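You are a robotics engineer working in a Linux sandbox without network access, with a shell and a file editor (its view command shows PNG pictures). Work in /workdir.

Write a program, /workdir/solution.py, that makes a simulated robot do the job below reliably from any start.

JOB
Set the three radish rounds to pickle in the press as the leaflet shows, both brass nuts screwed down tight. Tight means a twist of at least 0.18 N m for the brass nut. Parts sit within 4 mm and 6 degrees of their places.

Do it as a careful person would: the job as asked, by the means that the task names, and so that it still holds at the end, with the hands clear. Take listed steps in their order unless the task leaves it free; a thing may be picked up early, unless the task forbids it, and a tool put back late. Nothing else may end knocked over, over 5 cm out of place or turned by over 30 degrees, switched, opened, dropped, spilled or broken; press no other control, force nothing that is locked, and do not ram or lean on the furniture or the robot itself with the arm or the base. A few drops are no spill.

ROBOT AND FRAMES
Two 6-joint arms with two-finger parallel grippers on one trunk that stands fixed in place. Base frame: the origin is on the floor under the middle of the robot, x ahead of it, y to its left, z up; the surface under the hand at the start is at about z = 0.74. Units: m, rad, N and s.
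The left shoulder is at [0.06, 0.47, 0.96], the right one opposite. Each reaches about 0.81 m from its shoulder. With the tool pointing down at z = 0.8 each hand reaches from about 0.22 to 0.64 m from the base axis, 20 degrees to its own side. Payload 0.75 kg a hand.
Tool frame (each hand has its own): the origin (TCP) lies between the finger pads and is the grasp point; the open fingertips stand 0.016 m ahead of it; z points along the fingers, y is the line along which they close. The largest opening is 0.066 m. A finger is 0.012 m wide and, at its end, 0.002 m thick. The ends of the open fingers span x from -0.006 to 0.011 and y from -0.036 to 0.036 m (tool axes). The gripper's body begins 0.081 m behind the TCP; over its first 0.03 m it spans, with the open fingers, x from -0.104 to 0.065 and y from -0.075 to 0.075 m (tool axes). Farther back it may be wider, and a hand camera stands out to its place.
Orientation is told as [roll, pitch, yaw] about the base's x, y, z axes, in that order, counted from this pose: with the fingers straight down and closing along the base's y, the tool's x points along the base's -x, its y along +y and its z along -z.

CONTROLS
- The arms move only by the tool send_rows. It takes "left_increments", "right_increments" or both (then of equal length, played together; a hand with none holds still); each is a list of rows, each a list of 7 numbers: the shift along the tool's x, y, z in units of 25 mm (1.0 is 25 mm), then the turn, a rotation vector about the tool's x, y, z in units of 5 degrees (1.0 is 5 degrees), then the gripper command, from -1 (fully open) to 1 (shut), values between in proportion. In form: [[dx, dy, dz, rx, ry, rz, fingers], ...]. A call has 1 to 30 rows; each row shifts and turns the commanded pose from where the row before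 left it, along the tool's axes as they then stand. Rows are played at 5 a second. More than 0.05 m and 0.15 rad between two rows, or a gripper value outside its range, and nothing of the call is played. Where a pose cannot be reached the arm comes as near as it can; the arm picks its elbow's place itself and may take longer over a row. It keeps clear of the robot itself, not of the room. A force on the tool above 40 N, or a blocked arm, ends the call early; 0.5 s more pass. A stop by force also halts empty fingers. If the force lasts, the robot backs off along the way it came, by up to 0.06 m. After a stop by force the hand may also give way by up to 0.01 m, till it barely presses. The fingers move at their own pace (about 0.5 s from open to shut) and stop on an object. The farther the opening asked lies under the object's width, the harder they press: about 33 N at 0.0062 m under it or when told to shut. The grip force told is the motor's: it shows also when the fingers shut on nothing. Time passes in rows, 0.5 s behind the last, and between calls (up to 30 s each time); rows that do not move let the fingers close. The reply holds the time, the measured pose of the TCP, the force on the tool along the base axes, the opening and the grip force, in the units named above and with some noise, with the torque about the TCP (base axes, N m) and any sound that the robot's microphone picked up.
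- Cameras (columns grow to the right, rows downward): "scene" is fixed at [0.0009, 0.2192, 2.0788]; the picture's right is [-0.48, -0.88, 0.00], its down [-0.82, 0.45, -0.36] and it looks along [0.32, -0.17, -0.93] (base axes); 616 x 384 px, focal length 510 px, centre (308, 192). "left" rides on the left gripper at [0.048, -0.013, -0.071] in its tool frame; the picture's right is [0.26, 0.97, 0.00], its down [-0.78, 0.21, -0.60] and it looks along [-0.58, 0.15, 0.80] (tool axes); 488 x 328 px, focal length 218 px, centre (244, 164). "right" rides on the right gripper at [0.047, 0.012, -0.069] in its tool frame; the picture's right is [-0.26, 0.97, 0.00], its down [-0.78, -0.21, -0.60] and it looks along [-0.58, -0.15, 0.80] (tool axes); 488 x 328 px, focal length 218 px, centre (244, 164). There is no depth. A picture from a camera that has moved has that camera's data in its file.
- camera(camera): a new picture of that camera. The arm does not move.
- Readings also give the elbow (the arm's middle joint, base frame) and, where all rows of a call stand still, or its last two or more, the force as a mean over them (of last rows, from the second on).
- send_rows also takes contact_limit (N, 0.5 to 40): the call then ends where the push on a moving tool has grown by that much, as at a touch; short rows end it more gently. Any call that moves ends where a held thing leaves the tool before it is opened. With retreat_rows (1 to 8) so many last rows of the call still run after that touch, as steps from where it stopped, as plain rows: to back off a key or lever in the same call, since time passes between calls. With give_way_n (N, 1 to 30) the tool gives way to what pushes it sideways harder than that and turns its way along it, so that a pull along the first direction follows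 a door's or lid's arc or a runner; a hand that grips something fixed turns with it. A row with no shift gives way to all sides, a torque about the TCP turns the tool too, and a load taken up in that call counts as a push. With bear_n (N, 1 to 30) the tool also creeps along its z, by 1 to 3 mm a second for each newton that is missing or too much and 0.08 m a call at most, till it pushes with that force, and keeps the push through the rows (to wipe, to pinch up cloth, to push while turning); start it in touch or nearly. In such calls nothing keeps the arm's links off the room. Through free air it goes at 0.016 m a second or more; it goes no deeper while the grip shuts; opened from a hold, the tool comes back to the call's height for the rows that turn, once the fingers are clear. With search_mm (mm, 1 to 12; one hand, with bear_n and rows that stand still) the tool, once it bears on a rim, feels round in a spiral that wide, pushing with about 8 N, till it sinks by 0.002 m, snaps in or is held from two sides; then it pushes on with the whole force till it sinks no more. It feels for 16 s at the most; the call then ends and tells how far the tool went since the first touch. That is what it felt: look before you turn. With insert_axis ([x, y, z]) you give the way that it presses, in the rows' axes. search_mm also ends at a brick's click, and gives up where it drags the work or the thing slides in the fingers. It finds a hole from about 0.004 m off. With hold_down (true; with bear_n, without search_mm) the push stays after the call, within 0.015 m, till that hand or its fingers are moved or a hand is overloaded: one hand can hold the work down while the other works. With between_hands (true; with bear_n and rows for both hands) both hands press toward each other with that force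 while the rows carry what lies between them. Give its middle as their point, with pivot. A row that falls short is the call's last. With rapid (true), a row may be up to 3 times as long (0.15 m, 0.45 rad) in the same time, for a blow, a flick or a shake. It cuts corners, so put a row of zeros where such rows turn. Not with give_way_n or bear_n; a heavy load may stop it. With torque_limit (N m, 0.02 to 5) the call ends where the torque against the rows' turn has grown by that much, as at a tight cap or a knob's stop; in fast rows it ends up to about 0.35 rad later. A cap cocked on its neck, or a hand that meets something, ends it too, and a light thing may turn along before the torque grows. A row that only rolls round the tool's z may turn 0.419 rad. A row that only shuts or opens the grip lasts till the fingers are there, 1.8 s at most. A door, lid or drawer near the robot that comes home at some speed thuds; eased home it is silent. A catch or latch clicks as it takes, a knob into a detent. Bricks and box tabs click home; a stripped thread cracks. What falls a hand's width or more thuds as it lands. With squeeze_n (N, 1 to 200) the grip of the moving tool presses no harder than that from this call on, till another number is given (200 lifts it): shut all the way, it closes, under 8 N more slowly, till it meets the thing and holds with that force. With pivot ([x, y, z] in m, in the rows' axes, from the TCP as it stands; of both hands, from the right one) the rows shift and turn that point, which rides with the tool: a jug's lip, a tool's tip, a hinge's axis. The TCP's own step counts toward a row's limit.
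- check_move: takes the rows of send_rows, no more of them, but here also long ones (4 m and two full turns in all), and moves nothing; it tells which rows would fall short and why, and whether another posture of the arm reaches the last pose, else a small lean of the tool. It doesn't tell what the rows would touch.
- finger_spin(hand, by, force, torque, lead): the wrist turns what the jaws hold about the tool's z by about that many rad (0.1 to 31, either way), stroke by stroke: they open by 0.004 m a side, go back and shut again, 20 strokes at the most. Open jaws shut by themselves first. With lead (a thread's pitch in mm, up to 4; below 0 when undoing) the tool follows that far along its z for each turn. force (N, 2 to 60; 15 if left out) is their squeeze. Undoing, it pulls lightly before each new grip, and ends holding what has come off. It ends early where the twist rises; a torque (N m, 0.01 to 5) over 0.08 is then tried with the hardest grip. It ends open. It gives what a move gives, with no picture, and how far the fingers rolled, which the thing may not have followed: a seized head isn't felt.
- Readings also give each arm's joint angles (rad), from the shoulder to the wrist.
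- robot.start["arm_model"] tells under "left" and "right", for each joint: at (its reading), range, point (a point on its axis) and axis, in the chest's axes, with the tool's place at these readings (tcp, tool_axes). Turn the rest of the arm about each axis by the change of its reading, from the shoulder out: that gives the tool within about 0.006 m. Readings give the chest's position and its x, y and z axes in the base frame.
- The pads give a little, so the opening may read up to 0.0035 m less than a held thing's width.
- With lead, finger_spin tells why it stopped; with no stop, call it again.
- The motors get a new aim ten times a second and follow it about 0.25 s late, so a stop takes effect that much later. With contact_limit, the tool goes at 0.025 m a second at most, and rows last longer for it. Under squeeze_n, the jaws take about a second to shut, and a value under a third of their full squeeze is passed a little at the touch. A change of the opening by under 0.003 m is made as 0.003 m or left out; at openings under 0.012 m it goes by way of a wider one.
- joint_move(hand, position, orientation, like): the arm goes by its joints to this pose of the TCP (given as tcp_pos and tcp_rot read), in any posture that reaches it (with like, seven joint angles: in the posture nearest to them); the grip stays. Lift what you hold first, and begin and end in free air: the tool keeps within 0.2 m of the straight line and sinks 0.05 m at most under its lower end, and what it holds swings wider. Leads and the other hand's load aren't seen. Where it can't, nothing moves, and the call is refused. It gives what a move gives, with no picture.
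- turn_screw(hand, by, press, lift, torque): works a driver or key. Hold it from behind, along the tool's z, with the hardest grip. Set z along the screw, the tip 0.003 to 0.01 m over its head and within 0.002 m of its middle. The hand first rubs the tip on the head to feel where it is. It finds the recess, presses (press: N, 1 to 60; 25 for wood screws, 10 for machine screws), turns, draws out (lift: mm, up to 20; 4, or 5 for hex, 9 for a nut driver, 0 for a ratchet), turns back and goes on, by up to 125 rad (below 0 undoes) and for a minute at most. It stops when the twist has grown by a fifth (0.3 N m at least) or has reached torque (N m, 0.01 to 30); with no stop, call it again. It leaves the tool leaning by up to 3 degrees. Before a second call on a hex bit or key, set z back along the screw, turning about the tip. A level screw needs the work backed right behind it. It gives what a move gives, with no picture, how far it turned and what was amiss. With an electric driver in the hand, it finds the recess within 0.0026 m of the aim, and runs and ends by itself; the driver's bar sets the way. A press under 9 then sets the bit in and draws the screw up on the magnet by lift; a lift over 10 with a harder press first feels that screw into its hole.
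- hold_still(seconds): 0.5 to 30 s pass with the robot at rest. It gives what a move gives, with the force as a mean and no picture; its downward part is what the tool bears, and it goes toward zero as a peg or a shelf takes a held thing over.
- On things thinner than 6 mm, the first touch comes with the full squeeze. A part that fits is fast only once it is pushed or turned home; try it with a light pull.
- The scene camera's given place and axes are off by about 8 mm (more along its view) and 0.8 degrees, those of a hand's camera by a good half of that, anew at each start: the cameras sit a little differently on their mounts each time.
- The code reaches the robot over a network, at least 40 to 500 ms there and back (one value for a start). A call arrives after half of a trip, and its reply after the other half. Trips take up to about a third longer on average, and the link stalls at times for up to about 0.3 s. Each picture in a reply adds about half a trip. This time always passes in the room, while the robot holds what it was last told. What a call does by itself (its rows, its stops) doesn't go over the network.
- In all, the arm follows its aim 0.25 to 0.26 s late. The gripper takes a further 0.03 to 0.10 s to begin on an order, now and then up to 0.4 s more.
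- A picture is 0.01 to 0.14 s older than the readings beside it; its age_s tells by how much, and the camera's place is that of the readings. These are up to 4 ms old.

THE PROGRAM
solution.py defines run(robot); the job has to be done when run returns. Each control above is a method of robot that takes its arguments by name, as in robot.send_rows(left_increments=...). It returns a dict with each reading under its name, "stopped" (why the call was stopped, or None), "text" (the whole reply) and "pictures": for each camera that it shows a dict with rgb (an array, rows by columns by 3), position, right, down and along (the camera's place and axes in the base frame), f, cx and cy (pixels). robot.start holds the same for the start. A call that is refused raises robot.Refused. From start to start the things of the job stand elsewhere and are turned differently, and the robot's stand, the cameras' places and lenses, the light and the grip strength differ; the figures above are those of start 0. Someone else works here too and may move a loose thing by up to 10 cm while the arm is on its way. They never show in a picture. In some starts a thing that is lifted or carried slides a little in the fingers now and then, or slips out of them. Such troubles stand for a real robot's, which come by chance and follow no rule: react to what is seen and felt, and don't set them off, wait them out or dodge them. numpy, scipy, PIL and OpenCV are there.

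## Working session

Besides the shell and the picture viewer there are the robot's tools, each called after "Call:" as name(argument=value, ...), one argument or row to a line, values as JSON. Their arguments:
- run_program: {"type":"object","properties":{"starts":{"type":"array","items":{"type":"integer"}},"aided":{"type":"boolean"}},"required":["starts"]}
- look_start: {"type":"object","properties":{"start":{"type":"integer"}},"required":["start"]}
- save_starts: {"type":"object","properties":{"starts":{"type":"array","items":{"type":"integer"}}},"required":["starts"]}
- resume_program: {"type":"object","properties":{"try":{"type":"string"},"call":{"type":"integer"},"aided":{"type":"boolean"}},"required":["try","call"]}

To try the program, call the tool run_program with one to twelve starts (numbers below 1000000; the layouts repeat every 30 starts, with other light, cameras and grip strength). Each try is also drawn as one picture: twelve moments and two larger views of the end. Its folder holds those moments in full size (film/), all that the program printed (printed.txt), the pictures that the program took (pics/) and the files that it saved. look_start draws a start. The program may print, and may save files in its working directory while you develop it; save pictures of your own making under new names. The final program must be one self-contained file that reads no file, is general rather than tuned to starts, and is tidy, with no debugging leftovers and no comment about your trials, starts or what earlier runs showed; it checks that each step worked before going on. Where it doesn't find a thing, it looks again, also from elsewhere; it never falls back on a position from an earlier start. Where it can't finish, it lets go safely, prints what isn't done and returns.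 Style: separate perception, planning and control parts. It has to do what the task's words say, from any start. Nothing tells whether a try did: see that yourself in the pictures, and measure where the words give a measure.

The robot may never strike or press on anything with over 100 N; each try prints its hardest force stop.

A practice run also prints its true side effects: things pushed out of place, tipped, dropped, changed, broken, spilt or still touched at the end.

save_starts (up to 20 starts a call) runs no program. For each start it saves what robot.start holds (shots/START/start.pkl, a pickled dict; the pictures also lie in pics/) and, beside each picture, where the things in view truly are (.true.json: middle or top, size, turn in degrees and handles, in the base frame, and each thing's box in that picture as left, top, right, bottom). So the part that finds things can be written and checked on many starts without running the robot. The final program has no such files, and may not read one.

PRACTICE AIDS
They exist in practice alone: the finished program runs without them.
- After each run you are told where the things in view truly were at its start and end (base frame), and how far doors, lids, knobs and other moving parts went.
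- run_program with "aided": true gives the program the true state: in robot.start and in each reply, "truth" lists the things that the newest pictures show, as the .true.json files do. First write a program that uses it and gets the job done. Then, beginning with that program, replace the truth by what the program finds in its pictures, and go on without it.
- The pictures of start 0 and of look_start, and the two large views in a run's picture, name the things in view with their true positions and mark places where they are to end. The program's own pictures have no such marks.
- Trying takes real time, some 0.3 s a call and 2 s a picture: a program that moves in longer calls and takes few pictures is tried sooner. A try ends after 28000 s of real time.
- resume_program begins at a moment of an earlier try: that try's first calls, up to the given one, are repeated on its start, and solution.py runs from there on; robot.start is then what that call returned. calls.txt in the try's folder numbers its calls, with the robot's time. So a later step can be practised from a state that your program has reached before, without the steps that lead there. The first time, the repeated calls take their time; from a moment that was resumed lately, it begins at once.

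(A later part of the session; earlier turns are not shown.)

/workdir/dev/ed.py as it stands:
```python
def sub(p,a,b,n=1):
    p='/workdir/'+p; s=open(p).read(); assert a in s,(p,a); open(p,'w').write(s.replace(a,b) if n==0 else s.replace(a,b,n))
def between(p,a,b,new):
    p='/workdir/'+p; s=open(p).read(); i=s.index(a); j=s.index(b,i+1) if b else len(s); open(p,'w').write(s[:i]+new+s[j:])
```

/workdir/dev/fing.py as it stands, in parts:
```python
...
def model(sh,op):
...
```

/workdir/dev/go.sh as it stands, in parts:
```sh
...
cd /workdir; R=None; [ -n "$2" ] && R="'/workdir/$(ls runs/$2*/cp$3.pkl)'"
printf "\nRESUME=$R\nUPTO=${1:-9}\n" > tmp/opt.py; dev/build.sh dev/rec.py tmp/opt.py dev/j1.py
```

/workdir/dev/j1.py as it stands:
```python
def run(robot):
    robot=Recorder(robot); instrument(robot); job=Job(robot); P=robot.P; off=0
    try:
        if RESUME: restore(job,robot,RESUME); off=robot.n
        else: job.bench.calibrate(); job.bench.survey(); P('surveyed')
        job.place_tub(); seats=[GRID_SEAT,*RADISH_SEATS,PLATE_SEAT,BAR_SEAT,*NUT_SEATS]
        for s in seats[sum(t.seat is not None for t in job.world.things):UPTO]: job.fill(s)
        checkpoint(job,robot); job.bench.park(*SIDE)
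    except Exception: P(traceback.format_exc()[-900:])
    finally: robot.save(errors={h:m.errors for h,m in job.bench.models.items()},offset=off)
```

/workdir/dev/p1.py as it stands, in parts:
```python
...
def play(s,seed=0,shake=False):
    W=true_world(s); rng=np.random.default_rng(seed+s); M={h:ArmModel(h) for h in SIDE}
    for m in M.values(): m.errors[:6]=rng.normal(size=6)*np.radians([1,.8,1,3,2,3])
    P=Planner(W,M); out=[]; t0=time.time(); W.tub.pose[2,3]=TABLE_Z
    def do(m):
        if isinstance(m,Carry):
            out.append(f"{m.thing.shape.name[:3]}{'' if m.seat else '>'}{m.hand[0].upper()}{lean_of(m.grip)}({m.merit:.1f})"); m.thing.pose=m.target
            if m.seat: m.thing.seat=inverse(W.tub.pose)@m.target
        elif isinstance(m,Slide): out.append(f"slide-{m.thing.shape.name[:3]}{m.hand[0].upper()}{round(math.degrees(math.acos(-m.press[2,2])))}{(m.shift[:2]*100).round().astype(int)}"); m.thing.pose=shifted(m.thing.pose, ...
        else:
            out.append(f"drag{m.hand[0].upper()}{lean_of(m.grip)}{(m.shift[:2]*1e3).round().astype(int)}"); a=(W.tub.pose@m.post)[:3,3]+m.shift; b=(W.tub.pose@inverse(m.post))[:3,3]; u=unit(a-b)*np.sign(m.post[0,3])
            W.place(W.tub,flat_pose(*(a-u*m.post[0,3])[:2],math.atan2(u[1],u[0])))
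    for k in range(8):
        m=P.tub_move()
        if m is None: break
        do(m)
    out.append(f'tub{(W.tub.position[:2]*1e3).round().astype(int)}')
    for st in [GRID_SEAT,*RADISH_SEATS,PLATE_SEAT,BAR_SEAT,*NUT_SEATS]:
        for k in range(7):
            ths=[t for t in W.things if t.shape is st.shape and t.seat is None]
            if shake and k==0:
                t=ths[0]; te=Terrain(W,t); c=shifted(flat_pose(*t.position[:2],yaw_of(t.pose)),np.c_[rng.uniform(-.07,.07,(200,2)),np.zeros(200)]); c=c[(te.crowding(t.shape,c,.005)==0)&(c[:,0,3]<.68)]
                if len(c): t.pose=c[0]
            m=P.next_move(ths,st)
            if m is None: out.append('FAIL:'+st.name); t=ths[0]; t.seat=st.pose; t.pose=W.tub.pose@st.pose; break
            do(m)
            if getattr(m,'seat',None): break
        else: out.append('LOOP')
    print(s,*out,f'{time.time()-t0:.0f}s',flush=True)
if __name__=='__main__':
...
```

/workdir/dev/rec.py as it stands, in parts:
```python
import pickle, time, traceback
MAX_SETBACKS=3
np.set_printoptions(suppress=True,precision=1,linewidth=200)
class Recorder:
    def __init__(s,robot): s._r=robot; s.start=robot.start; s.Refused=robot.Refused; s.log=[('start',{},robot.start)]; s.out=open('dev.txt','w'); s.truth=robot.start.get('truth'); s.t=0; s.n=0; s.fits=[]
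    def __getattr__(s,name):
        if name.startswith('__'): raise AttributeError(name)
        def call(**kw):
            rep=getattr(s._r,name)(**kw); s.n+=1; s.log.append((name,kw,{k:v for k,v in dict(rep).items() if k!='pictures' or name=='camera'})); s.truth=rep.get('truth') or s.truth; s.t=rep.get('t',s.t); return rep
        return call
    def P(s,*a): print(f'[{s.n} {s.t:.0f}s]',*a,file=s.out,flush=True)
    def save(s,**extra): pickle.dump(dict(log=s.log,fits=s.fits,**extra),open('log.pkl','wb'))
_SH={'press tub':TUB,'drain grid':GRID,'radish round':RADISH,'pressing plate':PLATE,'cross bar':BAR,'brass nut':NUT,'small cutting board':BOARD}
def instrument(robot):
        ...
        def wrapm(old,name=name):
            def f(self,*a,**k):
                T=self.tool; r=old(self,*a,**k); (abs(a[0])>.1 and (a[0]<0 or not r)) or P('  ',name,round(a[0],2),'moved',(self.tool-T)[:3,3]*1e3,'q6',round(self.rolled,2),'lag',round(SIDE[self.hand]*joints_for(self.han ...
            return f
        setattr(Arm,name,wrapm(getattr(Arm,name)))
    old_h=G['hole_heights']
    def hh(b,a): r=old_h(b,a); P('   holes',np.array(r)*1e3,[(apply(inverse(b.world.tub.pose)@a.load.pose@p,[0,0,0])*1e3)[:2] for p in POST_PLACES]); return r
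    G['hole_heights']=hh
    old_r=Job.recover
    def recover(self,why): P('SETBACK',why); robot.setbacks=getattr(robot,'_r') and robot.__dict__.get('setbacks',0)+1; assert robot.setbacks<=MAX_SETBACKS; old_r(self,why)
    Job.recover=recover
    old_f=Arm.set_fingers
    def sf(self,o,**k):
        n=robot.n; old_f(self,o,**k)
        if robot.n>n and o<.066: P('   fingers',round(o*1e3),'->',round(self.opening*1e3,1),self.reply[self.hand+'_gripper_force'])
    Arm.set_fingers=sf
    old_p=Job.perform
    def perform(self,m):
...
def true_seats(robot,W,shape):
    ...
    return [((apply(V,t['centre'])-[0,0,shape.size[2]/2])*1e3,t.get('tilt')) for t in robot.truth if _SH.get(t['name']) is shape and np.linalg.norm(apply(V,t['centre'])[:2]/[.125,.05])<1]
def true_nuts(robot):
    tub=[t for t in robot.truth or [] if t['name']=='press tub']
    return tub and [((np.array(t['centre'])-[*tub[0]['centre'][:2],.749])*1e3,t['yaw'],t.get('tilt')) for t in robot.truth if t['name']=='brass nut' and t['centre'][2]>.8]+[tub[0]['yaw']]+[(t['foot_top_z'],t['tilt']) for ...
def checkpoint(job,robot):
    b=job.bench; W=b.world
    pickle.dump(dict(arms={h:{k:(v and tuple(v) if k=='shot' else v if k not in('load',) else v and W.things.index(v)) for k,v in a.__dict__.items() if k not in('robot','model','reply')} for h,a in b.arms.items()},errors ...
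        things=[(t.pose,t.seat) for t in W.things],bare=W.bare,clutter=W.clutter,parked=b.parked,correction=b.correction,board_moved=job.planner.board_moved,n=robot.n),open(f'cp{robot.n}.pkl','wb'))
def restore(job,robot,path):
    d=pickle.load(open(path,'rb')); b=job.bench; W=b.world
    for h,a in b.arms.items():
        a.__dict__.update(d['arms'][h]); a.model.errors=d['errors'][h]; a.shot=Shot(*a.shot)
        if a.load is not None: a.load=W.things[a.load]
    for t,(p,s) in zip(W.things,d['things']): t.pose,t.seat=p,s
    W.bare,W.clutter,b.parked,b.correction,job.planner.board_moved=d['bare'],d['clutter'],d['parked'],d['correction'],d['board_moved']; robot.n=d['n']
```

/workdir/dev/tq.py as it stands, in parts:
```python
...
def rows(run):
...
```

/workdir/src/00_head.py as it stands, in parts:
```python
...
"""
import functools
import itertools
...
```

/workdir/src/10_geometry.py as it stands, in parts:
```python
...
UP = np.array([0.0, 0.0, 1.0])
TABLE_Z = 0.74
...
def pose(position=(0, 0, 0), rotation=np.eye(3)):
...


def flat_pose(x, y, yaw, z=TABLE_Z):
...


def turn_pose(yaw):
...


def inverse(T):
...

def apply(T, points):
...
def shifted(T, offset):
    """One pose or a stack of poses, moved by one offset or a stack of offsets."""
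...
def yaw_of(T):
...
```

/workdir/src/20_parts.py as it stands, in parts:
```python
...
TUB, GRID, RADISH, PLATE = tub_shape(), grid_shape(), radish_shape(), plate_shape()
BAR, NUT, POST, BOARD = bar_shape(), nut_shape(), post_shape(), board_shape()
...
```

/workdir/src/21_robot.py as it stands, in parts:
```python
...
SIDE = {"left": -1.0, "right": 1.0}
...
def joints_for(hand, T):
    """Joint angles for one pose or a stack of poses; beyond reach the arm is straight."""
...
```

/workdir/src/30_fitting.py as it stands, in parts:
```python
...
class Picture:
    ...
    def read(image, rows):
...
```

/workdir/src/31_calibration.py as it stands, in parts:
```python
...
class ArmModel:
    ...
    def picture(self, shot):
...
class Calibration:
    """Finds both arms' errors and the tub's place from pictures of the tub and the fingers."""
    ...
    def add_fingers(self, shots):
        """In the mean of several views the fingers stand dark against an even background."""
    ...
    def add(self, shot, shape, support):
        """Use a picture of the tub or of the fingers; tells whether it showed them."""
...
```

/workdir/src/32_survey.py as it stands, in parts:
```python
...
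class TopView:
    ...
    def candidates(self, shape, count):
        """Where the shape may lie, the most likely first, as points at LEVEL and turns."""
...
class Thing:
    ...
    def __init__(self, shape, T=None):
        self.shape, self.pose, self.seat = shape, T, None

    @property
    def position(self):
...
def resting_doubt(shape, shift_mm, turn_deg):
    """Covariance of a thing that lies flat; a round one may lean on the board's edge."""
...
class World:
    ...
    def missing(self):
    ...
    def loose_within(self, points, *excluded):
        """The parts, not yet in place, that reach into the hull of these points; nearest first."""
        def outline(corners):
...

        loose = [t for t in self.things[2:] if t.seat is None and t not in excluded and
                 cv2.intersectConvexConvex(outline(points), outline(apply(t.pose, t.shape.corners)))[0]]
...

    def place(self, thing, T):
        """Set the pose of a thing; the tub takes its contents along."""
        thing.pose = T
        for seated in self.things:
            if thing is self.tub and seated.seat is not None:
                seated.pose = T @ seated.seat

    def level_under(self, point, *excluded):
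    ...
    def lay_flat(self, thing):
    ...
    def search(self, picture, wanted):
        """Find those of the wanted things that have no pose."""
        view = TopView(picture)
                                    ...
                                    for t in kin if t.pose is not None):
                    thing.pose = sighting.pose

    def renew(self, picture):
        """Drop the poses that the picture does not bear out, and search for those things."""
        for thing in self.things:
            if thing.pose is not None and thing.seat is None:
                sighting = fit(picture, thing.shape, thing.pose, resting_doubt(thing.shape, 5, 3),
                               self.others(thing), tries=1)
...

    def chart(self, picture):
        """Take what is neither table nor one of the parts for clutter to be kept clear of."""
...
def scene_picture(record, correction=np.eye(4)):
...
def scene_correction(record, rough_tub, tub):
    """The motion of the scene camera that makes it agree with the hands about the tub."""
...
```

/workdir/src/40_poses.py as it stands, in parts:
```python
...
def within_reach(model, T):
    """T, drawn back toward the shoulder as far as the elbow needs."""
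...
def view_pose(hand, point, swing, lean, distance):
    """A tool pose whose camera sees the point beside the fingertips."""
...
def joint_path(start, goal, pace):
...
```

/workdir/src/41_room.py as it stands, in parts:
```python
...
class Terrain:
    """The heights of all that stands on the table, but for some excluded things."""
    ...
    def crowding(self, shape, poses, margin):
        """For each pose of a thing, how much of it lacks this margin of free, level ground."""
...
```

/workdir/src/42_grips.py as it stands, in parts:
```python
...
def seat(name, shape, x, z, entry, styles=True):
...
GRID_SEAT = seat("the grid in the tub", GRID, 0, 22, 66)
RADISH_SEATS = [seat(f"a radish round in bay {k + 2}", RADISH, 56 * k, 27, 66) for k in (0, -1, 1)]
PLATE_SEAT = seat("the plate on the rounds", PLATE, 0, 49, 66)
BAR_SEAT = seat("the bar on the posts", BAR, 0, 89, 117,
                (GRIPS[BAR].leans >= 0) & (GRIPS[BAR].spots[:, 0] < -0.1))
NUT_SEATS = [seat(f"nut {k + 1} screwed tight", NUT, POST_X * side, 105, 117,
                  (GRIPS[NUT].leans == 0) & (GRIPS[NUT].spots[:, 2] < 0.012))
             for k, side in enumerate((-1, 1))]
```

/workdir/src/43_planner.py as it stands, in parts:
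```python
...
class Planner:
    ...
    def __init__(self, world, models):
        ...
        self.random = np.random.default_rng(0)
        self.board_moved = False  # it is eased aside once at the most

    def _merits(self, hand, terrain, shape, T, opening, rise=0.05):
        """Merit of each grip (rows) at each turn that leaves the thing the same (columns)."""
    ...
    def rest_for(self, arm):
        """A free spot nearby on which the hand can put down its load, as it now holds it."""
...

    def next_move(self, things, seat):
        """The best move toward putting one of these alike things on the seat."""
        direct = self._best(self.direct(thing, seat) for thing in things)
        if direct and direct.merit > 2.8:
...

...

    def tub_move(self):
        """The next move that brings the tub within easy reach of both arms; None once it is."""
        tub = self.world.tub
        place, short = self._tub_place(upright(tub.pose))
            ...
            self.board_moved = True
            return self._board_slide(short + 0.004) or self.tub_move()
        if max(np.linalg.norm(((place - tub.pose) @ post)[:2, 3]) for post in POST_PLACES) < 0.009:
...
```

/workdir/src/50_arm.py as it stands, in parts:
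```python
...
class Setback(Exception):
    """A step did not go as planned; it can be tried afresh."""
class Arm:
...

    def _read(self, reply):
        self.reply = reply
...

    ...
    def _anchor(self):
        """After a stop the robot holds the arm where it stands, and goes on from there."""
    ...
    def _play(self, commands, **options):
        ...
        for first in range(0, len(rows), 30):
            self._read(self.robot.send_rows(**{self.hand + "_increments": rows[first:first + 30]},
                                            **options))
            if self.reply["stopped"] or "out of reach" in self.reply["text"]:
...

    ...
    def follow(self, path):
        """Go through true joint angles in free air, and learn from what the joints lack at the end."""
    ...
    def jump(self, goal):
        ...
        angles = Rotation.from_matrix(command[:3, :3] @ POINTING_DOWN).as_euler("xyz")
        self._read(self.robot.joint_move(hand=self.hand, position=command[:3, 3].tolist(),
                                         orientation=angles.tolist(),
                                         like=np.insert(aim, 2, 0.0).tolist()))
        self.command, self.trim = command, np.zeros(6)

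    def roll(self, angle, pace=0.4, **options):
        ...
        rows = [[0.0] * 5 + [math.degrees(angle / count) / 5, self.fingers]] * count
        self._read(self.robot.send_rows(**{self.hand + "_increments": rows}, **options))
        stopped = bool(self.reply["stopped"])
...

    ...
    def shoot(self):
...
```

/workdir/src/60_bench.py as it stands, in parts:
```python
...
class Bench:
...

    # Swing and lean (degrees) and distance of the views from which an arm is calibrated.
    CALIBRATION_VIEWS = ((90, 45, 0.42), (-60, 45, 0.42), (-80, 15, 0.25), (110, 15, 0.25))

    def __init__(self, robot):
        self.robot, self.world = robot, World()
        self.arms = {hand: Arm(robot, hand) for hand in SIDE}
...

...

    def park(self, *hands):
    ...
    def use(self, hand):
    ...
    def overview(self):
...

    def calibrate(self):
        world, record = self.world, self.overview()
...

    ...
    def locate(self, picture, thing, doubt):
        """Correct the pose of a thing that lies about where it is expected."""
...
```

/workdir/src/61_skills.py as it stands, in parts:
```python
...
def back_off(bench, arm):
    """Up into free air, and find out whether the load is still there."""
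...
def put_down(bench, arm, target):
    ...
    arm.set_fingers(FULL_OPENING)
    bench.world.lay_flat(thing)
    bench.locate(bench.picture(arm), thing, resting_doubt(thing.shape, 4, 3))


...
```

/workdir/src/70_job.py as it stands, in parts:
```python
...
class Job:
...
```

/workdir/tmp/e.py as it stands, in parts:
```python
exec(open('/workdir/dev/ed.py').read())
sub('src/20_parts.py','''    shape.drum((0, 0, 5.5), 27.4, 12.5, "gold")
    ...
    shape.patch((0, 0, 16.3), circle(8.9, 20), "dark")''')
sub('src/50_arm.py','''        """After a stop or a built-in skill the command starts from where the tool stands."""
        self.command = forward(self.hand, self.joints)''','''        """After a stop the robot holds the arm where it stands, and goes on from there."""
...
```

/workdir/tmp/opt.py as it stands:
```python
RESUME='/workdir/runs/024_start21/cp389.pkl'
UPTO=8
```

```bash
cd /workdir; python - <<'E'
exec(open('/workdir/dev/ed.py').read())
# planner
sub('src/43_planner.py','''        self.board_moved = False  # it is eased aside once at the most
''','''        self.board_moved = False  # it is eased aside once at the most
        self.tub_rest, self.tub_moves = None, 0  # where the tub was last left, and the moves since
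''')
sub('src/43_planner.py','''    def next_move(self, things, seat):
        """The best move toward putting one of these alike things on the seat."""
        direct =''','''    def candidates(self, seat):
        """The loose parts that may go on a seat; of two nuts, the one that lies on its side."""
        loose = [t for t in self.world.things if t.shape is seat.shape and t.pose is not None and t.seat is None]
        if seat.shape is NUT:
            side = (self.world.tub.pose[:3, :3] @ seat.pose[:3, 3])[1]
            return sorted(loose, key=lambda t: side * t.position[1])[-1:]
        return loose

    def toward(self, seat):
        """The best move toward putting a part on the seat."""
        things = self.candidates(seat)
        if not things:
            return None
        direct =''')
sub('src/43_planner.py','''    def tub_move(self):
        """The next move that brings the tub within easy reach of both arms; None once it is."""
''','''    def _tub_move(self):
        """The next move that brings the tub within easy reach of both arms; None once it is."""
''')
sub('src/43_planner.py','or self.tub_move()','or self._tub_move()')
open('src/43_planner.py','a').write('''
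    def next_move(self, seat):
        """First the tub is brought near, and the nuts out from behind it before it is built up."""
        tub = self.world.tub
        if self.tub_rest is None or np.abs(apply(tub.pose - self.tub_rest, TUB.corners)).max() > 0.015:
            move = self._tub_move() if self.tub_moves < 8 else None
            if move:
                self.tub_moves += 1
                return move
            self.tub_rest, self.tub_moves = tub.pose, 0
        for nut_seat in NUT_SEATS if seat is PLATE_SEAT else ():
            move = self.toward(nut_seat)
            if isinstance(move, Carry) and move.seat is None and move.thing.stopovers < 2:
                return move
        return self.toward(seat)
''')
sub('src/32_survey.py','''        self.shape, self.pose, self.seat = shape, T, None
''','''        self.shape, self.pose, self.seat = shape, T, None
        self.stopovers = 0
''')
sub('src/32_survey.py','loose = [t for t in self.things[2:] if t.seat is None and t not in excluded and','loose = [t for t in self.things[2:] if t.pose is not None and t.seat is None and t not in excluded and')
sub('src/32_survey.py','''        for thing in self.things:
            if thing.pose is not None and thing.seat is None:
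                sighting''','''        for thing in self.things:
            if thing.pose is not None and thing.seat is None:
                sighting''')
sub('src/32_survey.py','''                    thing.pose = sighting.pose

    def renew''','''                    self.place(thing, sighting.pose)

    def renew''')
sub('src/32_survey.py','''                    thing.pose = sighting.pose
        self.search(picture, self.things)
        if self.tub.pose is not None:
            self.place(self.tub, self.tub.pose)
''','''                    self.place(thing, sighting.pose)
        self.search(picture, self.things)
''')
sub('src/32_survey.py','''        """Set the pose of a thing; the tub takes its contents along."""
        thing.pose = T
        for seated in self.things:
            if thing is self.tub and seated.seat is not None:
                seated.pose = T @ seated.seat
''','''        """Set the pose of a thing; the tub keeps its x axis to the left, and takes its contents along."""
        thing.pose = T @ turn_pose(math.pi) if thing is self.tub and T[1, 0] < 0 else T
        for seated in self.things:
            if thing is self.tub and seated.seat is not None:
                seated.pose = thing.pose @ seated.seat
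''')
sub('src/61_skills.py','''    bench.world.lay_flat(thing)
    bench.locate(bench.picture(arm), thing, resting_doubt(thing.shape, 4, 3))
''','''    thing.stopovers += 1
    bench.world.lay_flat(thing)
    bench.locate(bench.picture(arm), thing, resting_doubt(thing.shape, 4, 3))
''')
between('dev/p1.py','    for k in range(8):','    print(s,*out','''    for st in [GRID_SEAT,*RADISH_SEATS,PLATE_SEAT,BAR_SEAT,*NUT_SEATS]:
        for k in range(14):
            ths=P.candidates(st)
            if shake and k==0:
                t=ths[0]; te=Terrain(W,t); c=shifted(flat_pose(*t.position[:2],yaw_of(t.pose)),np.c_[rng.uniform(-.07,.07,(200,2)),np.zeros(200)]); c=c[(te.crowding(t.shape,c,.005)==0)&(c[:,0,3]<.68)]
                if len(c): t.pose=c[0]
            m=P.next_move(st)
            if m is None: out.append('FAIL:'+st.name); t=ths[0]; t.seat=st.pose; t.pose=W.tub.pose@st.pose; break
            do(m)
            if getattr(m,'seat',None): break
        else: out.append('LOOP')
''')
sub('dev/p1.py',"            if m.seat: m.thing.seat=inverse(W.tub.pose)@m.target\n","            if m.seat: m.thing.seat=inverse(W.tub.pose)@m.target\n            else: m.thing.stopovers+=1\n")
sub('dev/p1.py',"W.tub.pose[2,3]=TABLE_Z","W.tub.pose[2,3]=TABLE_Z; W.place(W.tub,W.tub.pose)")
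E
cat src/10_geometry.py | grep -n "^def \|^class " ; cat src/31_calibration.py; python dev/p1.py "[19,5]"
```

```text
10:def rot_y(a):
15:def rot_z(a):
20:def rot_exp(vector):
24:def rot_log(matrix):
28:def pose(position=(0, 0, 0), rotation=np.eye(3)):
34:def flat_pose(x, y, yaw, z=TABLE_Z):
38:def turn_pose(yaw):
42:def inverse(T):
46:def apply(T, points):
50:def apply_all(poses, points):
54:def shifted(T, offset):
61:def raised(T, height):
65:def nudged(T, step):
70:def difference(A, B):
76:def blend(A, B, share):
80:def yaw_of(T):
84:def tilt_of(T):
88:def wrap(angle, period=2 * math.pi):
92:def unit(vectors):
97:def heading(angle):
101:def spread(shift_mm, turn_deg):


# ======================================================================================
# Perception: where the hands and their cameras truly are
# ======================================================================================

Shot = namedtuple("Shot", "hand rgb lens joints opening")


def told_lens(record):
    return np.array([record["f"], record["cx"] - 0.5, record["cy"] - 0.5])


def told_place(record):
    u, _, v = np.linalg.svd(np.c_[record["right"], record["down"], record["along"]])
    return pose(record["position"], u @ v)


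class ArmModel:
    """One arm's errors: six joint offsets, six of the camera's mount, three of its lens."""

    DOUBT = np.r_[[0.05] * 6, [0.004] * 3, [0.008] * 3, 0.012, 1.0, 1.0]
    WOBBLE = spread(0.7, 0.25)  # what the model leaves unexplained, at the camera

    def __init__(self, hand):
        self.hand, self.errors = hand, np.zeros(15)

    @property
    def offsets(self):
        return self.errors[:6]

    @property
    def mount(self):
        return nudged(CAMERA_MOUNT[self.hand], self.errors[6:12])

    def tool(self, joints):
        return forward(self.hand, joints + self.offsets)

    def lens(self, shot):
        return shot.lens * [1 + self.errors[12], 1, 1] + np.r_[0, self.errors[13:]]

    def picture(self, shot):
        tool = self.tool(shot.joints)
        picture = Picture(shot.rgb, tool @ self.mount, self.lens(shot))
        hulls = [(hull + [0, shot.opening / 2, 0]) * [1, side, 1]
                 for hull in FINGER_HULLS for side in (-1, 1)]
        picture.block(tool, hulls, 4)
        return picture


def carried(covariance, origin, target):
    """A pose covariance along the axes of origin, as it shows at target."""
    T = inverse(target) @ origin
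    R = T[:3, :3]
    adjoint = np.block([[R, np.cross(T[:3, 3], R.T).T], [np.zeros((3, 3)), R]])
    return adjoint @ covariance @ adjoint.T


class Calibration:
    """Finds both arms' errors and the tub's place from pictures of the tub and the fingers."""

    TUB_DOUBT = np.array([0.02, 0.02, 0.0007, 0.001, 0.001, 0.05])

    def __init__(self, models, tub):
        self.models, self.first_guess = models, flat_pose(*tub[:2, 3], yaw_of(tub))
        self.views = []
        self.state = np.zeros(36)
        self.doubt = np.r_[ArmModel.DOUBT, ArmModel.DOUBT, self.TUB_DOUBT]
        self.covariance = np.diag(self.doubt ** 2)

    def _adopt(self, state):
        self.models["left"].errors, self.models["right"].errors = state[:15], state[15:30]
        self.tub = nudged(self.first_guess, state[30:])

    def _seen_from(self, shot, shape):
        """Pose of the tub or the fingers along the camera's axes."""
        model = self.models[shot.hand]
        if shape is not TUB:
            return inverse(model.mount)
        return inverse(model.tool(shot.joints) @ model.mount) @ self.tub

    def _slope(self, function):
        self._adopt(self.state)
        value, columns = function(), []
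        for step in np.eye(len(self.state)) * 1e-6:
            self._adopt(self.state + step)
            columns.append((function() - value) / 1e-6)
        self._adopt(self.state)
        return value, np.array(columns).T

    def add_fingers(self, shots):
        """In the mean of several views the fingers stand dark against an even background."""
        mean = np.mean([shot.rgb for shot in shots], axis=0)
        flattened = np.maximum(mean, 0.5 * np.median(mean[:len(mean) // 4]))
        return self.add(shots[0]._replace(rgb=flattened), finger_shape(shots[0].opening), 0.85)

    def add(self, shot, shape, support):
        """Use a picture of the tub or of the fingers; tells whether it showed them."""
        self._adopt(self.state)
        model, expected = self.models[shot.hand], self._seen_from(shot, shape)
        _, J = self._slope(lambda: difference(expected, self._seen_from(shot, shape)))
        doubt = J @ self.covariance @ J.T + carried(4 * ArmModel.WOBBLE, np.eye(4), expected)
        picture = model.picture(shot) if shape is TUB else Picture(shot.rgb, None, model.lens(shot))
        picture.place = np.eye(4)
        sighting = fit(picture, shape, expected, doubt, tries=8)
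        if sighting.support < support or sighting.count < 55:
            return False
        self.views.append((shot, shape, picture, sighting.matches))
        self._solve()
        return True

    def _misfit(self, shot, shape, picture, matches):
        picture.lens = self.models[shot.hand].lens(shot)
        return misfit(picture, shape, self._seen_from(shot, shape), matches)

    def _solve(self):
        for _ in range(4):
            normal, pull = np.diag(self.doubt ** -2), self.state / self.doubt ** 2
            for view in self.views:
                shot, shape, picture, matches = view
                gaps, J = self._slope(lambda view=view: self._misfit(*view))
                T = self._seen_from(shot, shape)
                K = edge_jacobian(picture, T, shape.point[matches.index], matches.normal)
                wobble = carried(ArmModel.WOBBLE, np.eye(4), T) if shape is TUB else spread(0.6, 0.3)
                rest = gaps - K @ np.linalg.solve(K.T @ K + 0.1 * np.linalg.inv(wobble), K.T @ gaps)
                noise = np.diag(0.3 + 3 * rest ** 2) + K @ wobble @ K.T
                weighted = np.linalg.solve(noise, J)
                normal, pull = normal + J.T @ weighted, pull + weighted.T @ gaps
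            self.covariance = np.linalg.inv(normal)
            self.state = self.state - self.covariance @ pull
        self._adopt(self.state)
19 slide-cutL20[-3  0] rad>R-8(4.2) bar>R0(4.3) dragR30[-55 -84] dragL-8[-44   2] griL-25(4.8) radL20(2.8) radR-8(3.7) radL-8(4.1) nut>R40(2.9) slide-plaL33[-7 12] plaL-25(4.8) barR0(4.2) nutR0(4.5) nutL0(4.5) 21s
5 nut>R-8(4.3) dragR25[ -19 -113] griL-25(4.8) radL-20(2.7) radR-8(4.1) radL-8(4.1) nut>R0(3.8) slide-plaL40[-3 19] slide-plaL20[-3  1] plaL-20(5.0) bar>R20(3.5) barR8(4.2) nutR0(3.2) nutL0(4.6) 25s
```

```bash
cd /workdir; python - <<'E'
exec(open('/workdir/dev/ed.py').read())
between('src/60_bench.py','    def calibrate(self):','    def picture(self','''    def _calibrate(self, swung):
        """One round of views; tells whether they showed enough, with the tub standing still."""
        world, record = self.world, self.overview()
        world.tub.pose = None
        world.search(scene_picture(record), [world.tub])
        self.scan([world.tub])
        if world.tub.pose is None:
            return False
        calibration = Calibration(self.models, world.tub.pose)
        for hand in SIDE:
            arm, shots = self.use(hand), []
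            for swing, lean, distance in self.CALIBRATION_VIEWS:
                shots.append(self.glance(arm, world.tub.position + 0.04 * UP, swing + swung, lean, distance))
            if not calibration.add_fingers(shots) or sum(calibration.add(shot, TUB, 0.55) for shot in shots) < 3:
                return False
        self.correction, later = (scene_correction(r, world.tub.pose, calibration.tub)
                                  for r in (record, self.overview()))
        world.place(world.tub, calibration.tub)
        return np.abs(apply((later - self.correction) @ calibration.tub, TUB.corners))[:, :2].max() < 0.005

    def calibrate(self):
        if not any(self._calibrate(swung) for swung in (0, -15, 15, -30)):
            raise Setback("the cameras do not show the tub well enough")

    def glance(self, arm, point, swing, lean, distance):
        """A shot of a point from well above all that stands on the table."""
        view = view_pose(arm.hand, point, *np.radians([swing, lean]), distance)
        arm.follow(joint_path(arm.true_joints, joints_for(arm.hand, within_reach(arm.model, view)), 0.04))
        return arm.shoot()

    def scan(self, wanted):
        """Search with the hands' cameras for those things that have no pose yet."""
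        for hand, (ahead, aside, swing) in itertools.product(SIDE, self.SCAN_VIEWS):
            if any(thing.pose is None for thing in wanted):
                arm = self.use(hand)
                shot = self.glance(arm, np.array([ahead, -aside * SIDE[hand], TABLE_Z]), swing, 25, 0.36)
                self.world.search(arm.model.picture(shot), wanted)
        self.park(*SIDE)

    def survey(self):
        """Find everything that is not yet in the tub afresh."""
        world, picture = self.world, scene_picture(self.overview(), self.correction)
        world.renew(picture)
        self.scan(world.missing())
        world.chart(picture)

''')
sub('src/60_bench.py','''(110, 15, 0.25))
''','''(110, 15, 0.25))
    # Places on a hand's own side, and its swing, from which the table is searched.
    SCAN_VIEWS = ((0.45, 0.3, 0), (0.58, 0.08, -60), (0.58, 0.08, 90), (0.35, 0.08, 0))
''')
between('src/70_job.py','    def recover(self',None,'''    def free_hands(self):
        """Go up into free air, put down what is still held, and park."""
        bench = self.bench
        for hand, arm in bench.arms.items():
            if hand not in bench.parked:
                back_off(bench, arm)
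                if arm.load:
                    put_down(bench, arm, self.planner.rest_for(arm))
        bench.park(*SIDE)

    def recover(self, why):
        for _ in range(4):
            print(f"Starting the step afresh: {why}.")
            try:
                self.free_hands()
                return self.bench.survey()
            except Setback as setback:
                why = setback
        raise why

    def fill(self, seat):
        for _ in range(20):
            move = self.world.tub.pose is not None and self.planner.next_move(seat)
            try:
                if not move:
                    raise Setback(f"no way is seen to get {seat.name}")
                self.perform(move)
                if isinstance(move, Carry) and move.seat:
                    return
            except Setback as why:
                self.recover(why)
        raise Setback("it failed too often")

    def do(self):
        steps = [GRID_SEAT, *RADISH_SEATS, PLATE_SEAT, BAR_SEAT, *NUT_SEATS]
        try:
            self.bench.calibrate()
            self.bench.survey()
            while steps:
                self.fill(steps[0])
                steps.pop(0)
            print("The press is loaded and both nuts are tight.")
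        except Setback as why:
            print(f"Stopping, since {why}. Not done: {'; '.join(seat.name for seat in steps)}.")
        with contextlib.suppress(Setback):
            self.free_hands()


def run(robot):
    Job(robot).do()
''')
sub('src/00_head.py','import functools','import contextlib\nimport functools')
sub('src/50_arm.py','''    def _read(self, reply):''','''    def _call(self, control, **arguments):
        try:
            self._read(control(**arguments))
        except self.robot.Refused as refusal:
            self._anchor()
            raise Setback(f"the {self.hand} arm refused a move ({refusal})") from None

    def _read(self, reply):''')
sub('src/50_arm.py','''            self._read(self.robot.send_rows(**{self.hand + "_increments": rows[first:first + 30]},
                                            **options))''','''            self._call(self.robot.send_rows, **{self.hand + "_increments": rows[first:first + 30]}, **options)''')
sub('src/50_arm.py','''        self._read(self.robot.joint_move(hand=self.hand, position=command[:3, 3].tolist(),
                                         orientation=angles.tolist(),
                                         like=np.insert(aim, 2, 0.0).tolist()))''','''        self._call(self.robot.joint_move, hand=self.hand, position=command[:3, 3].tolist(),
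                   orientation=angles.tolist(), like=np.insert(aim, 2, 0.0).tolist())''')
sub('src/50_arm.py','''self._read(self.robot.send_rows(**{self.hand + "_increments": rows}, **options))''','''self._call(self.robot.send_rows, **{self.hand + "_increments": rows}, **options)''')
open('dev/j1.py','w').write('''def run(robot):
    robot=Recorder(robot); instrument(robot); job=Job(robot); P=robot.P; off=0
    try:
        if RESUME: restore(job,robot,RESUME); off=robot.n
        else: job.bench.calibrate(); job.bench.survey(); P('surveyed',[t.shape.name for t in job.world.things if t.pose is None],survey_errors(robot,job.world))
        seats=[GRID_SEAT,*RADISH_SEATS,PLATE_SEAT,BAR_SEAT,*NUT_SEATS]
        for s in seats[sum(t.seat is not None for t in job.world.things):UPTO]: job.fill(s)
        checkpoint(job,robot); job.free_hands(); job.bench.overview(); P('END',[(s.name[:3],true_seats(robot,job.world,s)) for s in (GRID,RADISH,PLATE,BAR,NUT)])
    except Exception: P(traceback.format_exc()[-900:])
    finally: robot.save(errors={h:m.errors for h,m in job.bench.models.items()},offset=off)
''')
sub('dev/rec.py',"def true_nuts(","""def survey_errors(robot,W):
    return [round(min([np.linalg.norm(t.position[:2]-u['centre'][:2])*1e3 for u in robot.truth or [] if _SH.get(u['name']) is t.shape],default=-1)) for t in W.things if t.pose is not None]
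def true_nuts(""")
sub('dev/rec.py',"things=[(t.pose,t.seat) for t in W.things],","things=[(t.pose,t.seat) for t in W.things],extra=[{k:v for k,v in t.__dict__.items() if k not in('shape','pose','seat')} for t in W.things],planner={k:v for k,v in job.planner.__dict__.items() if k not in('world','models')},")
sub('dev/rec.py',"    W.bare,W.clutter,b.parked","    for t,e in zip(W.things,d.get('extra',[])): t.__dict__.update(e)\n    job.planner.__dict__.update(d.get('planner',{}))\n    W.bare,W.clutter,b.parked")
sub('dev/rec.py',"    def __getattr__(s,name):","    def __getattr__(s,name):")
sub('dev/rec.py',"MAX_SETBACKS=3","MAX_SETBACKS=5")
E
cat src/00_head.py; cat > dev/sum.py <<'E'
import sys,glob,re
# sum.py RUN... : one block per try with the moves, setbacks and seat errors
for run in sys.argv[1:]:
  for f in sorted(glob.glob(f'/workdir/runs/{run}*/dev.txt')):
    L=open(f).read().split('\n'); out=[]
    for l in L:
        m=re.match(r'\[(\d+) (\d+)s\] (.*)',l)
        if not m:
            if l.strip(): out.append('\n  !'+l[:160])
            continue
        n,t,b=m.groups(); w=b.split()
        if w[0]=='CARRY': out.append(f'{n}:{w[1][:3]}{"" if "->" in b and "[" not in b.split("->")[1] else ">"}')
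        elif w[0] in('SLIDE',): out.append(f'{n}:slide-{w[1][:3]}')
        elif w[0]=='DRAG': out.append(f'{n}:drag')
        elif w[0]=='SETBACK': out.append(f'\n  **{n} {b[8:120]}**')
        elif w[0]=='surveyed': out.append(b)
        elif w[0]=='END': out.append(f'\n  END {t}s '+re.sub(r'\s+',' ',re.sub(r"array|[\[\](),']",' ',b[4:])))
        elif w[0]=='wrung': out.append(f'M{w[1]}')
        elif w[0]=='Traceback': out.append('\n  !'+b)
    print(f.split('/')[-2],*out)
E
python - <<'E'
exec(open('/workdir/dev/ed.py').read())
sub('dev/rec.py',"    old_r=Job.recover","    old_w=G['wring']\n    def wr(a): r=old_w(a); P('wrung',round(r,2)); return r\n    G['wring']=wr\n    old_r=Job.recover")
E
dev/go.sh
```

```text
"""Assemble the pickle press: grid, three radish rounds, plate, cross bar and two nuts.

The file has five parts: geometry, models, perception, planning and control, and the job,
which strings them together in the order of the leaflet.
"""
import contextlib
import functools
import itertools
import math
from collections import namedtuple

import cv2
import numpy as np
from scipy.spatial.transform import Rotation


2277 solution.py
```

Call:
run_program(
  starts=[0,1,2,3],
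  aided=true,
)

```text
start 0: the program ran to its end; ended at 422 s after 218 calls; force stops 0; side effects: none; picture: runs/032_start0/film.png
truly, at the start (base frame, m): radish round middle [0.368, -0.152, 0.754], turned -136.0 degrees; radish round middle [0.664, -0.078, 0.751], turned -64.0 degrees; radish round middle [0.314, 0.171, 0.751], turned -64.0 degrees; press tub middle [0.498, -0.011, 0.799], turned -92.0 degrees; drain grid middle [0.463, 0.268, 0.751], turned 3.0 degrees; pressing plate middle [0.641, 0.107, 0.76], turned -81.0 degrees; cross bar middle [0.584, -0.209, 0.748], turned -6.0 degrees; brass nut middle [0.333, -0.301, 0.749], turned -102.0 degrees; brass nut middle [0.388, -0.231, 0.749], turned 59.0 degrees; small cutting board middle [0.372, -0.03, 0.743], turned -90.0 degrees; noodle chute middle [0.497, 0.348, 0.764], turned 180.0 degrees; noodle chute middle [0.497, 0.418, 0.764], turned 180.0 degrees; thumb nut middle [0.437, -0.53, 0.75], turned -90.0 degrees
truly, at the end (base frame, m): radish round middle [0.291, -0.007, 0.751], turned 16.0 degrees; radish round middle [0.664, -0.078, 0.751], turned -64.0 degrees; radish round middle [0.314, 0.171, 0.751], turned -64.0 degrees; press tub middle [0.469, -0.01, 0.799], turned -91.0 degrees; drain grid middle [0.471, -0.011, 0.774], turned 89.0 degrees; pressing plate middle [0.641, 0.107, 0.76], turned -81.0 degrees; cross bar middle [0.584, -0.209, 0.748], turned -6.0 degrees; brass nut middle [0.333, -0.301, 0.749], turned -102.0 degrees; brass nut middle [0.388, -0.231, 0.749], turned 59.0 degrees; small cutting board middle [0.372, -0.03, 0.743], turned -90.0 degrees; short post middle [0.367, 0.562, 0.771], turned -90.0 degrees; short post middle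 [0.412, 0.562, 0.771], turned -90.0 degrees; medium post middle [0.457, 0.562, 0.791], turned -90.0 degrees; medium post middle [0.502, 0.562, 0.791], turned -90.0 degrees; tall post middle [0.547, 0.562, 0.811], turned -90.0 degrees; post rack middle [0.502, 0.562, 0.751], turned -90.0 degrees
Starting the step afresh: the radish round does not go in.
Starting the step afresh: the right arm stopped short (None).
Starting the step afresh: the right arm stopped short (None).
Starting the step afresh: the right arm stopped short (None).
Starting the step afresh: the right arm stopped short (None).

start 1: the program ran to its end; ended at 1217 s after 624 calls; force stops 0; side effects: none; picture: runs/032_start1/film.png
truly, at the start (base frame, m): radish round middle [0.34, 0.193, 0.751], turned 149.0 degrees; radish round middle [0.315, -0.268, 0.751], turned 99.0 degrees; radish round middle [0.438, -0.247, 0.751], turned -158.0 degrees; press tub middle [0.51, -0.022, 0.799], turned -91.0 degrees; drain grid middle [0.491, 0.197, 0.751], turned 19.0 degrees; pressing plate middle [0.657, 0.029, 0.76], turned -92.0 degrees; cross bar middle [0.673, -0.221, 0.748], turned -91.0 degrees; brass nut middle [0.299, -0.071, 0.749], turned -82.0 degrees; brass nut middle [0.512, -0.216, 0.749], turned 154.0 degrees; small cutting board middle [0.372, -0.03, 0.743], turned -90.0 degrees; noodle chute middle [0.497, 0.348, 0.764], turned 180.0 degrees; thumb nut middle [0.437, -0.53, 0.75], turned -90.0 degrees; noodle chute middle [0.497, 0.418, 0.764], turned 180.0 degrees
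truly, at the end (base frame, m): press tub middle [0.463, -0.002, 0.799], turned -92.0 degrees; drain grid middle [0.463, -0.004, 0.774], turned 88.0 degrees; pressing plate middle [0.465, -0.005, 0.809], turned -92.0 degrees; cross bar middle [0.463, -0.002, 0.838], turned -92.0 degrees; brass nut middle [0.466, 0.106, 0.855], turned -143.0 degrees; brass nut middle [0.46, -0.11, 0.855], turned -169.0 degrees; short post middle [0.367, 0.562, 0.771], turned -90.0 degrees; short post middle [0.412, 0.562, 0.771], turned -90.0 degrees; medium post middle [0.457, 0.562, 0.791], turned -90.0 degrees; thumb nut middle [0.437, -0.61, 0.75], turned -90.0 degrees; thumb nut middle [0.437, -0.53, 0.75], turned -90.0 degrees; medium post middle [0.502, 0.562, 0.791], turned -90.0 degrees; tall post middle [0.547, 0.562, 0.811], turned -90.0 degrees; post rack middle [0.502, 0.562, 0.751], turned -90.0 degrees; noodle chute middle [0.497, 0.488, 0.764], turned 180.0 degrees; tall post middle [0.592, 0.562, 0.811], turned -90.0 degrees

start 2: the program ran to its end; ended at 1283 s after 770 calls; force stops 0; side effects: none; picture: runs/032_start2/film.png
truly, at the start (base frame, m): radish round middle [0.312, -0.287, 0.751], turned -30.0 degrees; radish round middle [0.438, -0.32, 0.751], turned -4.0 degrees; radish round middle [0.366, 0.003, 0.757], turned -90.0 degrees; press tub middle [0.506, -0.014, 0.799], turned -93.0 degrees; drain grid middle [0.478, 0.27, 0.751], turned 2.0 degrees; pressing plate middle [0.634, -0.001, 0.76], turned -87.0 degrees; cross bar middle [0.561, -0.236, 0.748], turned 13.0 degrees; brass nut middle [0.398, -0.2, 0.749], turned 0.0 degrees; brass nut middle [0.667, -0.135, 0.749], turned 118.0 degrees; small cutting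 board middle [0.367, 0.077, 0.743], turned -90.0 degrees; noodle chute middle [0.497, 0.348, 0.764], turned -180.0 degrees; noodle chute middle [0.497, 0.418, 0.764], turned -180.0 degrees
truly, at the end (base frame, m): press tub middle [0.478, -0.011, 0.799], turned -91.0 degrees; pressing plate middle [0.48, -0.013, 0.809], turned -90.0 degrees; cross bar middle [0.479, -0.011, 0.838], turned 89.0 degrees; brass nut middle [0.476, -0.119, 0.855], turned -123.0 degrees; brass nut middle [0.48, 0.097, 0.855], turned 23.0 degrees; short post middle [0.367, 0.562, 0.771], turned -90.0 degrees; short post middle [0.412, 0.562, 0.771], turned -90.0 degrees; medium post middle [0.457, 0.562, 0.791], turned -90.0 degrees; thumb nut middle [0.437, -0.61, 0.75], turned -90.0 degrees; thumb nut middle [0.437, -0.53, 0.75], turned -90.0 degrees; medium post middle [0.502, 0.562, 0.791], turned -90.0 degrees; tall post middle [0.547, 0.562, 0.811], turned -90.0 degrees; post rack middle [0.502, 0.562, 0.751], turned -90.0 degrees; noodle chute middle [0.497, 0.488, 0.764], turned -180.0 degrees; tall post middle [0.592, 0.562, 0.811], turned -90.0 degrees; noodle chute middle [0.497, 0.418, 0.764], turned -180.0 degrees
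Starting the step afresh: the grid is not where it was.
Starting the step afresh: the grid does not go in.
Starting the step afresh: the grid does not go in.
Starting the step afresh: the radish round does not go in.
Starting the step afresh: the right arm stopped short (stopped in row 6 (right hand): the held thing left the tool; the commanded pose is now the measured one).

start 3: the program ran to its end; ended at 316 s after 154 calls; force stops 0; side effects: none; picture: runs/032_start3/film.png
truly, at the start (base frame, m): radish round middle [0.425, 0.231, 0.751], turned -3.0 degrees; radish round middle [0.474, 0.144, 0.751], turned -138.0 degrees; radish round middle [0.289, -0.062, 0.757], turned -36.0 degrees; press tub middle [0.451, -0.112, 0.799], turned -89.0 degrees; drain grid middle [0.329, 0.117, 0.751], turned 7.0 degrees; pressing plate middle [0.612, -0.075, 0.76], turned -99.0 degrees; cross bar middle [0.447, -0.27, 0.748], turned 0.0 degrees; brass nut middle [0.488, -0.325, 0.749], turned -123.0 degrees; brass nut middle [0.615, -0.305, 0.749], turned 83.0 degrees; small cutting board middle [0.298, -0.102, 0.743], turned -66.0 degrees; noodle chute middle [0.447, 0.298, 0.764], turned 180.0 degrees; noodle chute middle [0.447, 0.368, 0.764], turned 180.0 degrees; thumb nut middle [0.387, -0.58, 0.75], turned -90.0 degrees
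truly, at the end (base frame, m): radish round middle [0.425, 0.231, 0.751], turned -3.0 degrees; radish round middle [0.474, 0.144, 0.751], turned -138.0 degrees; radish round middle [0.289, -0.062, 0.757], turned -36.0 degrees; press tub middle [0.446, -0.011, 0.799], turned -91.0 degrees; drain grid middle [0.317, 0.122, 0.751], turned 67.0 degrees; pressing plate middle [0.612, -0.075, 0.76], turned -99.0 degrees; cross bar middle [0.447, -0.27, 0.748], turned 0.0 degrees; brass nut middle [0.488, -0.325, 0.749], turned -123.0 degrees; brass nut middle [0.615, -0.305, 0.749], turned 83.0 degrees; noodle chute middle [0.447, 0.298, 0.764], turned 180.0 degrees; small cutting board middle [0.298, -0.102, 0.743], turned -66.0 degrees; noodle chute middle [0.447, 0.368, 0.764], turned 180.0 degrees; noodle chute middle [0.447, 0.438, 0.764], turned 180.0 degrees; thumb nut middle [0.387, -0.58, 0.75], turned -90.0 degrees; thumb nut middle [0.387, -0.66, 0.75], turned -90.0 degrees; short post middle [0.317, 0.512, 0.771], turned -90.0 degrees
Starting the step afresh: the left arm stopped short (None).
Starting the step afresh: the left arm stopped short (None).
Starting the step afresh: the left arm stopped short (None).
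Starting the step afresh: the left arm stopped short (None).
Starting the step afresh: the left arm stopped short (None).
```

```bash
cd /workdir; python dev/sum.py 032
```

```text
032_start0 surveyed [] [7, -1, 9, 12, 5, 7, 5, 8, 3, 4] 25:drag 47:drag 70:gri 111:rad 
  **143 the radish round does not go in** 159:rad 
  **166 the right arm stopped short (None)** 172:rad 
  **179 the right arm stopped short (None)** 185:rad 
  **192 the right arm stopped short (None)** 198:rad 
  **205 the right arm stopped short (None)** 211:rad 
  **218 the right arm stopped short (None)** 
  !<run_path>.Setback: the right arm stopped short (None) 
  !During handling of the above exception, another exception occurred: 
  !Traceback (most recent call last): 
  !  File "solution.py", line 2274, in run 
  !    for s in seats[sum(t.seat is not None for t in job.world.things):UPTO]: job.fill(s) 
  !                                                                            ~~~~~~~~^^^ 
  !  File "solution.py", line 2161, in fill 
  !    self.recover(why) 
  !    ~~~~~~~~~~~~^^^^^ 
  !  File "solution.py", line 2226, in recover 
  !    def recover(self,why): P('SETBACK',why); robot.setbacks=getattr(robot,'_r') and robot.__dict__.get('setbacks',0)+1; assert robot.setbacks<=MAX_SETBACKS; old 
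  !                                                                                                                               ^^^^^^^^^^^^^^^^^^^^^^^^^^^^ 
  !AssertionError
032_start1 surveyed [] [4, -1, 3, 6, 7, 3, 7, 7, 7, 5] 25:drag 44:drag 69:gri 108:rad 148:rad 188:rad> 213:rad 255:nut> 281:slide-pla 301:pla 336:slide-bar 355:bar> 380:bar 417:nut M0.07 M0.33 520:nut M0.33 
  END 1216s  gri -2. -0.1 22.5 0 rad pla -2.9 -2.1 49. 0 bar 0. 0. 90. 0 nut 108. 0.8 107.2 0 -108. -0.8 107.2 0 
032_start2 surveyed [] [2, -1, 6, 4, 2, 0, 1, 2, 1, 3] 24:drag 44:drag 68:gri 
  **72 the grid is not where it was** 77:gri 
  **110 the grid does not go in** 127:gri 
  **169 the grid does not go in** 187:gri 226:rad 264:rad 297:rad 
  **327 the radish round does not go in** 345:rad 379:nut> 405:slide-pla 426:pla 462:bar 
  **477 the right arm stopped short (stopped in row 6 (right hand): the held thing left the tool; the commanded pose is ** 483:bar 520:nut M0.09 M0.33 631:nut M0.08 M0.09 M0.36 
  END 1283s  gri -2. -2. 22.5 0 rad pla -2. -2. 49. 0 bar 0. -1. 90. 0 nut -108. 0.1 107.2 0 108. -0.1 107.2 0 
032_start3 surveyed [] [3, -1, 1, 3, 2, 3, 2, 3, 3, 4] 25:gri> 49:drag 70:gri 
  **79 the left arm stopped short (None)** 86:gri 
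  **94 the left arm stopped short (None)** 101:gri 
  **109 the left arm stopped short (None)** 116:gri 
  **124 the left arm stopped short (None)** 131:gri 
  **139 the left arm stopped short (None)** 146:gri 
  **154 the left arm stopped short (None)** 
  !<run_path>.Setback: the left arm stopped short (None) 
  !During handling of the above exception, another exception occurred: 
  !Traceback (most recent call last): 
  !  File "solution.py", line 2274, in run 
  !    for s in seats[sum(t.seat is not None for t in job.world.things):UPTO]: job.fill(s) 
  !                                                                            ~~~~~~~~^^^ 
  !  File "solution.py", line 2161, in fill 
  !    self.recover(why) 
  !    ~~~~~~~~~~~~^^^^^ 
  !  File "solution.py", line 2226, in recover 
  !    def recover(self,why): P('SETBACK',why); robot.setbacks=getattr(robot,'_r') and robot.__dict__.get('setbacks',0)+1; assert robot.setbacks<=MAX_SETBACKS; old 
  !                                                                                                                               ^^^^^^^^^^^^^^^^^^^^^^^^^^^^ 
  !AssertionError
```

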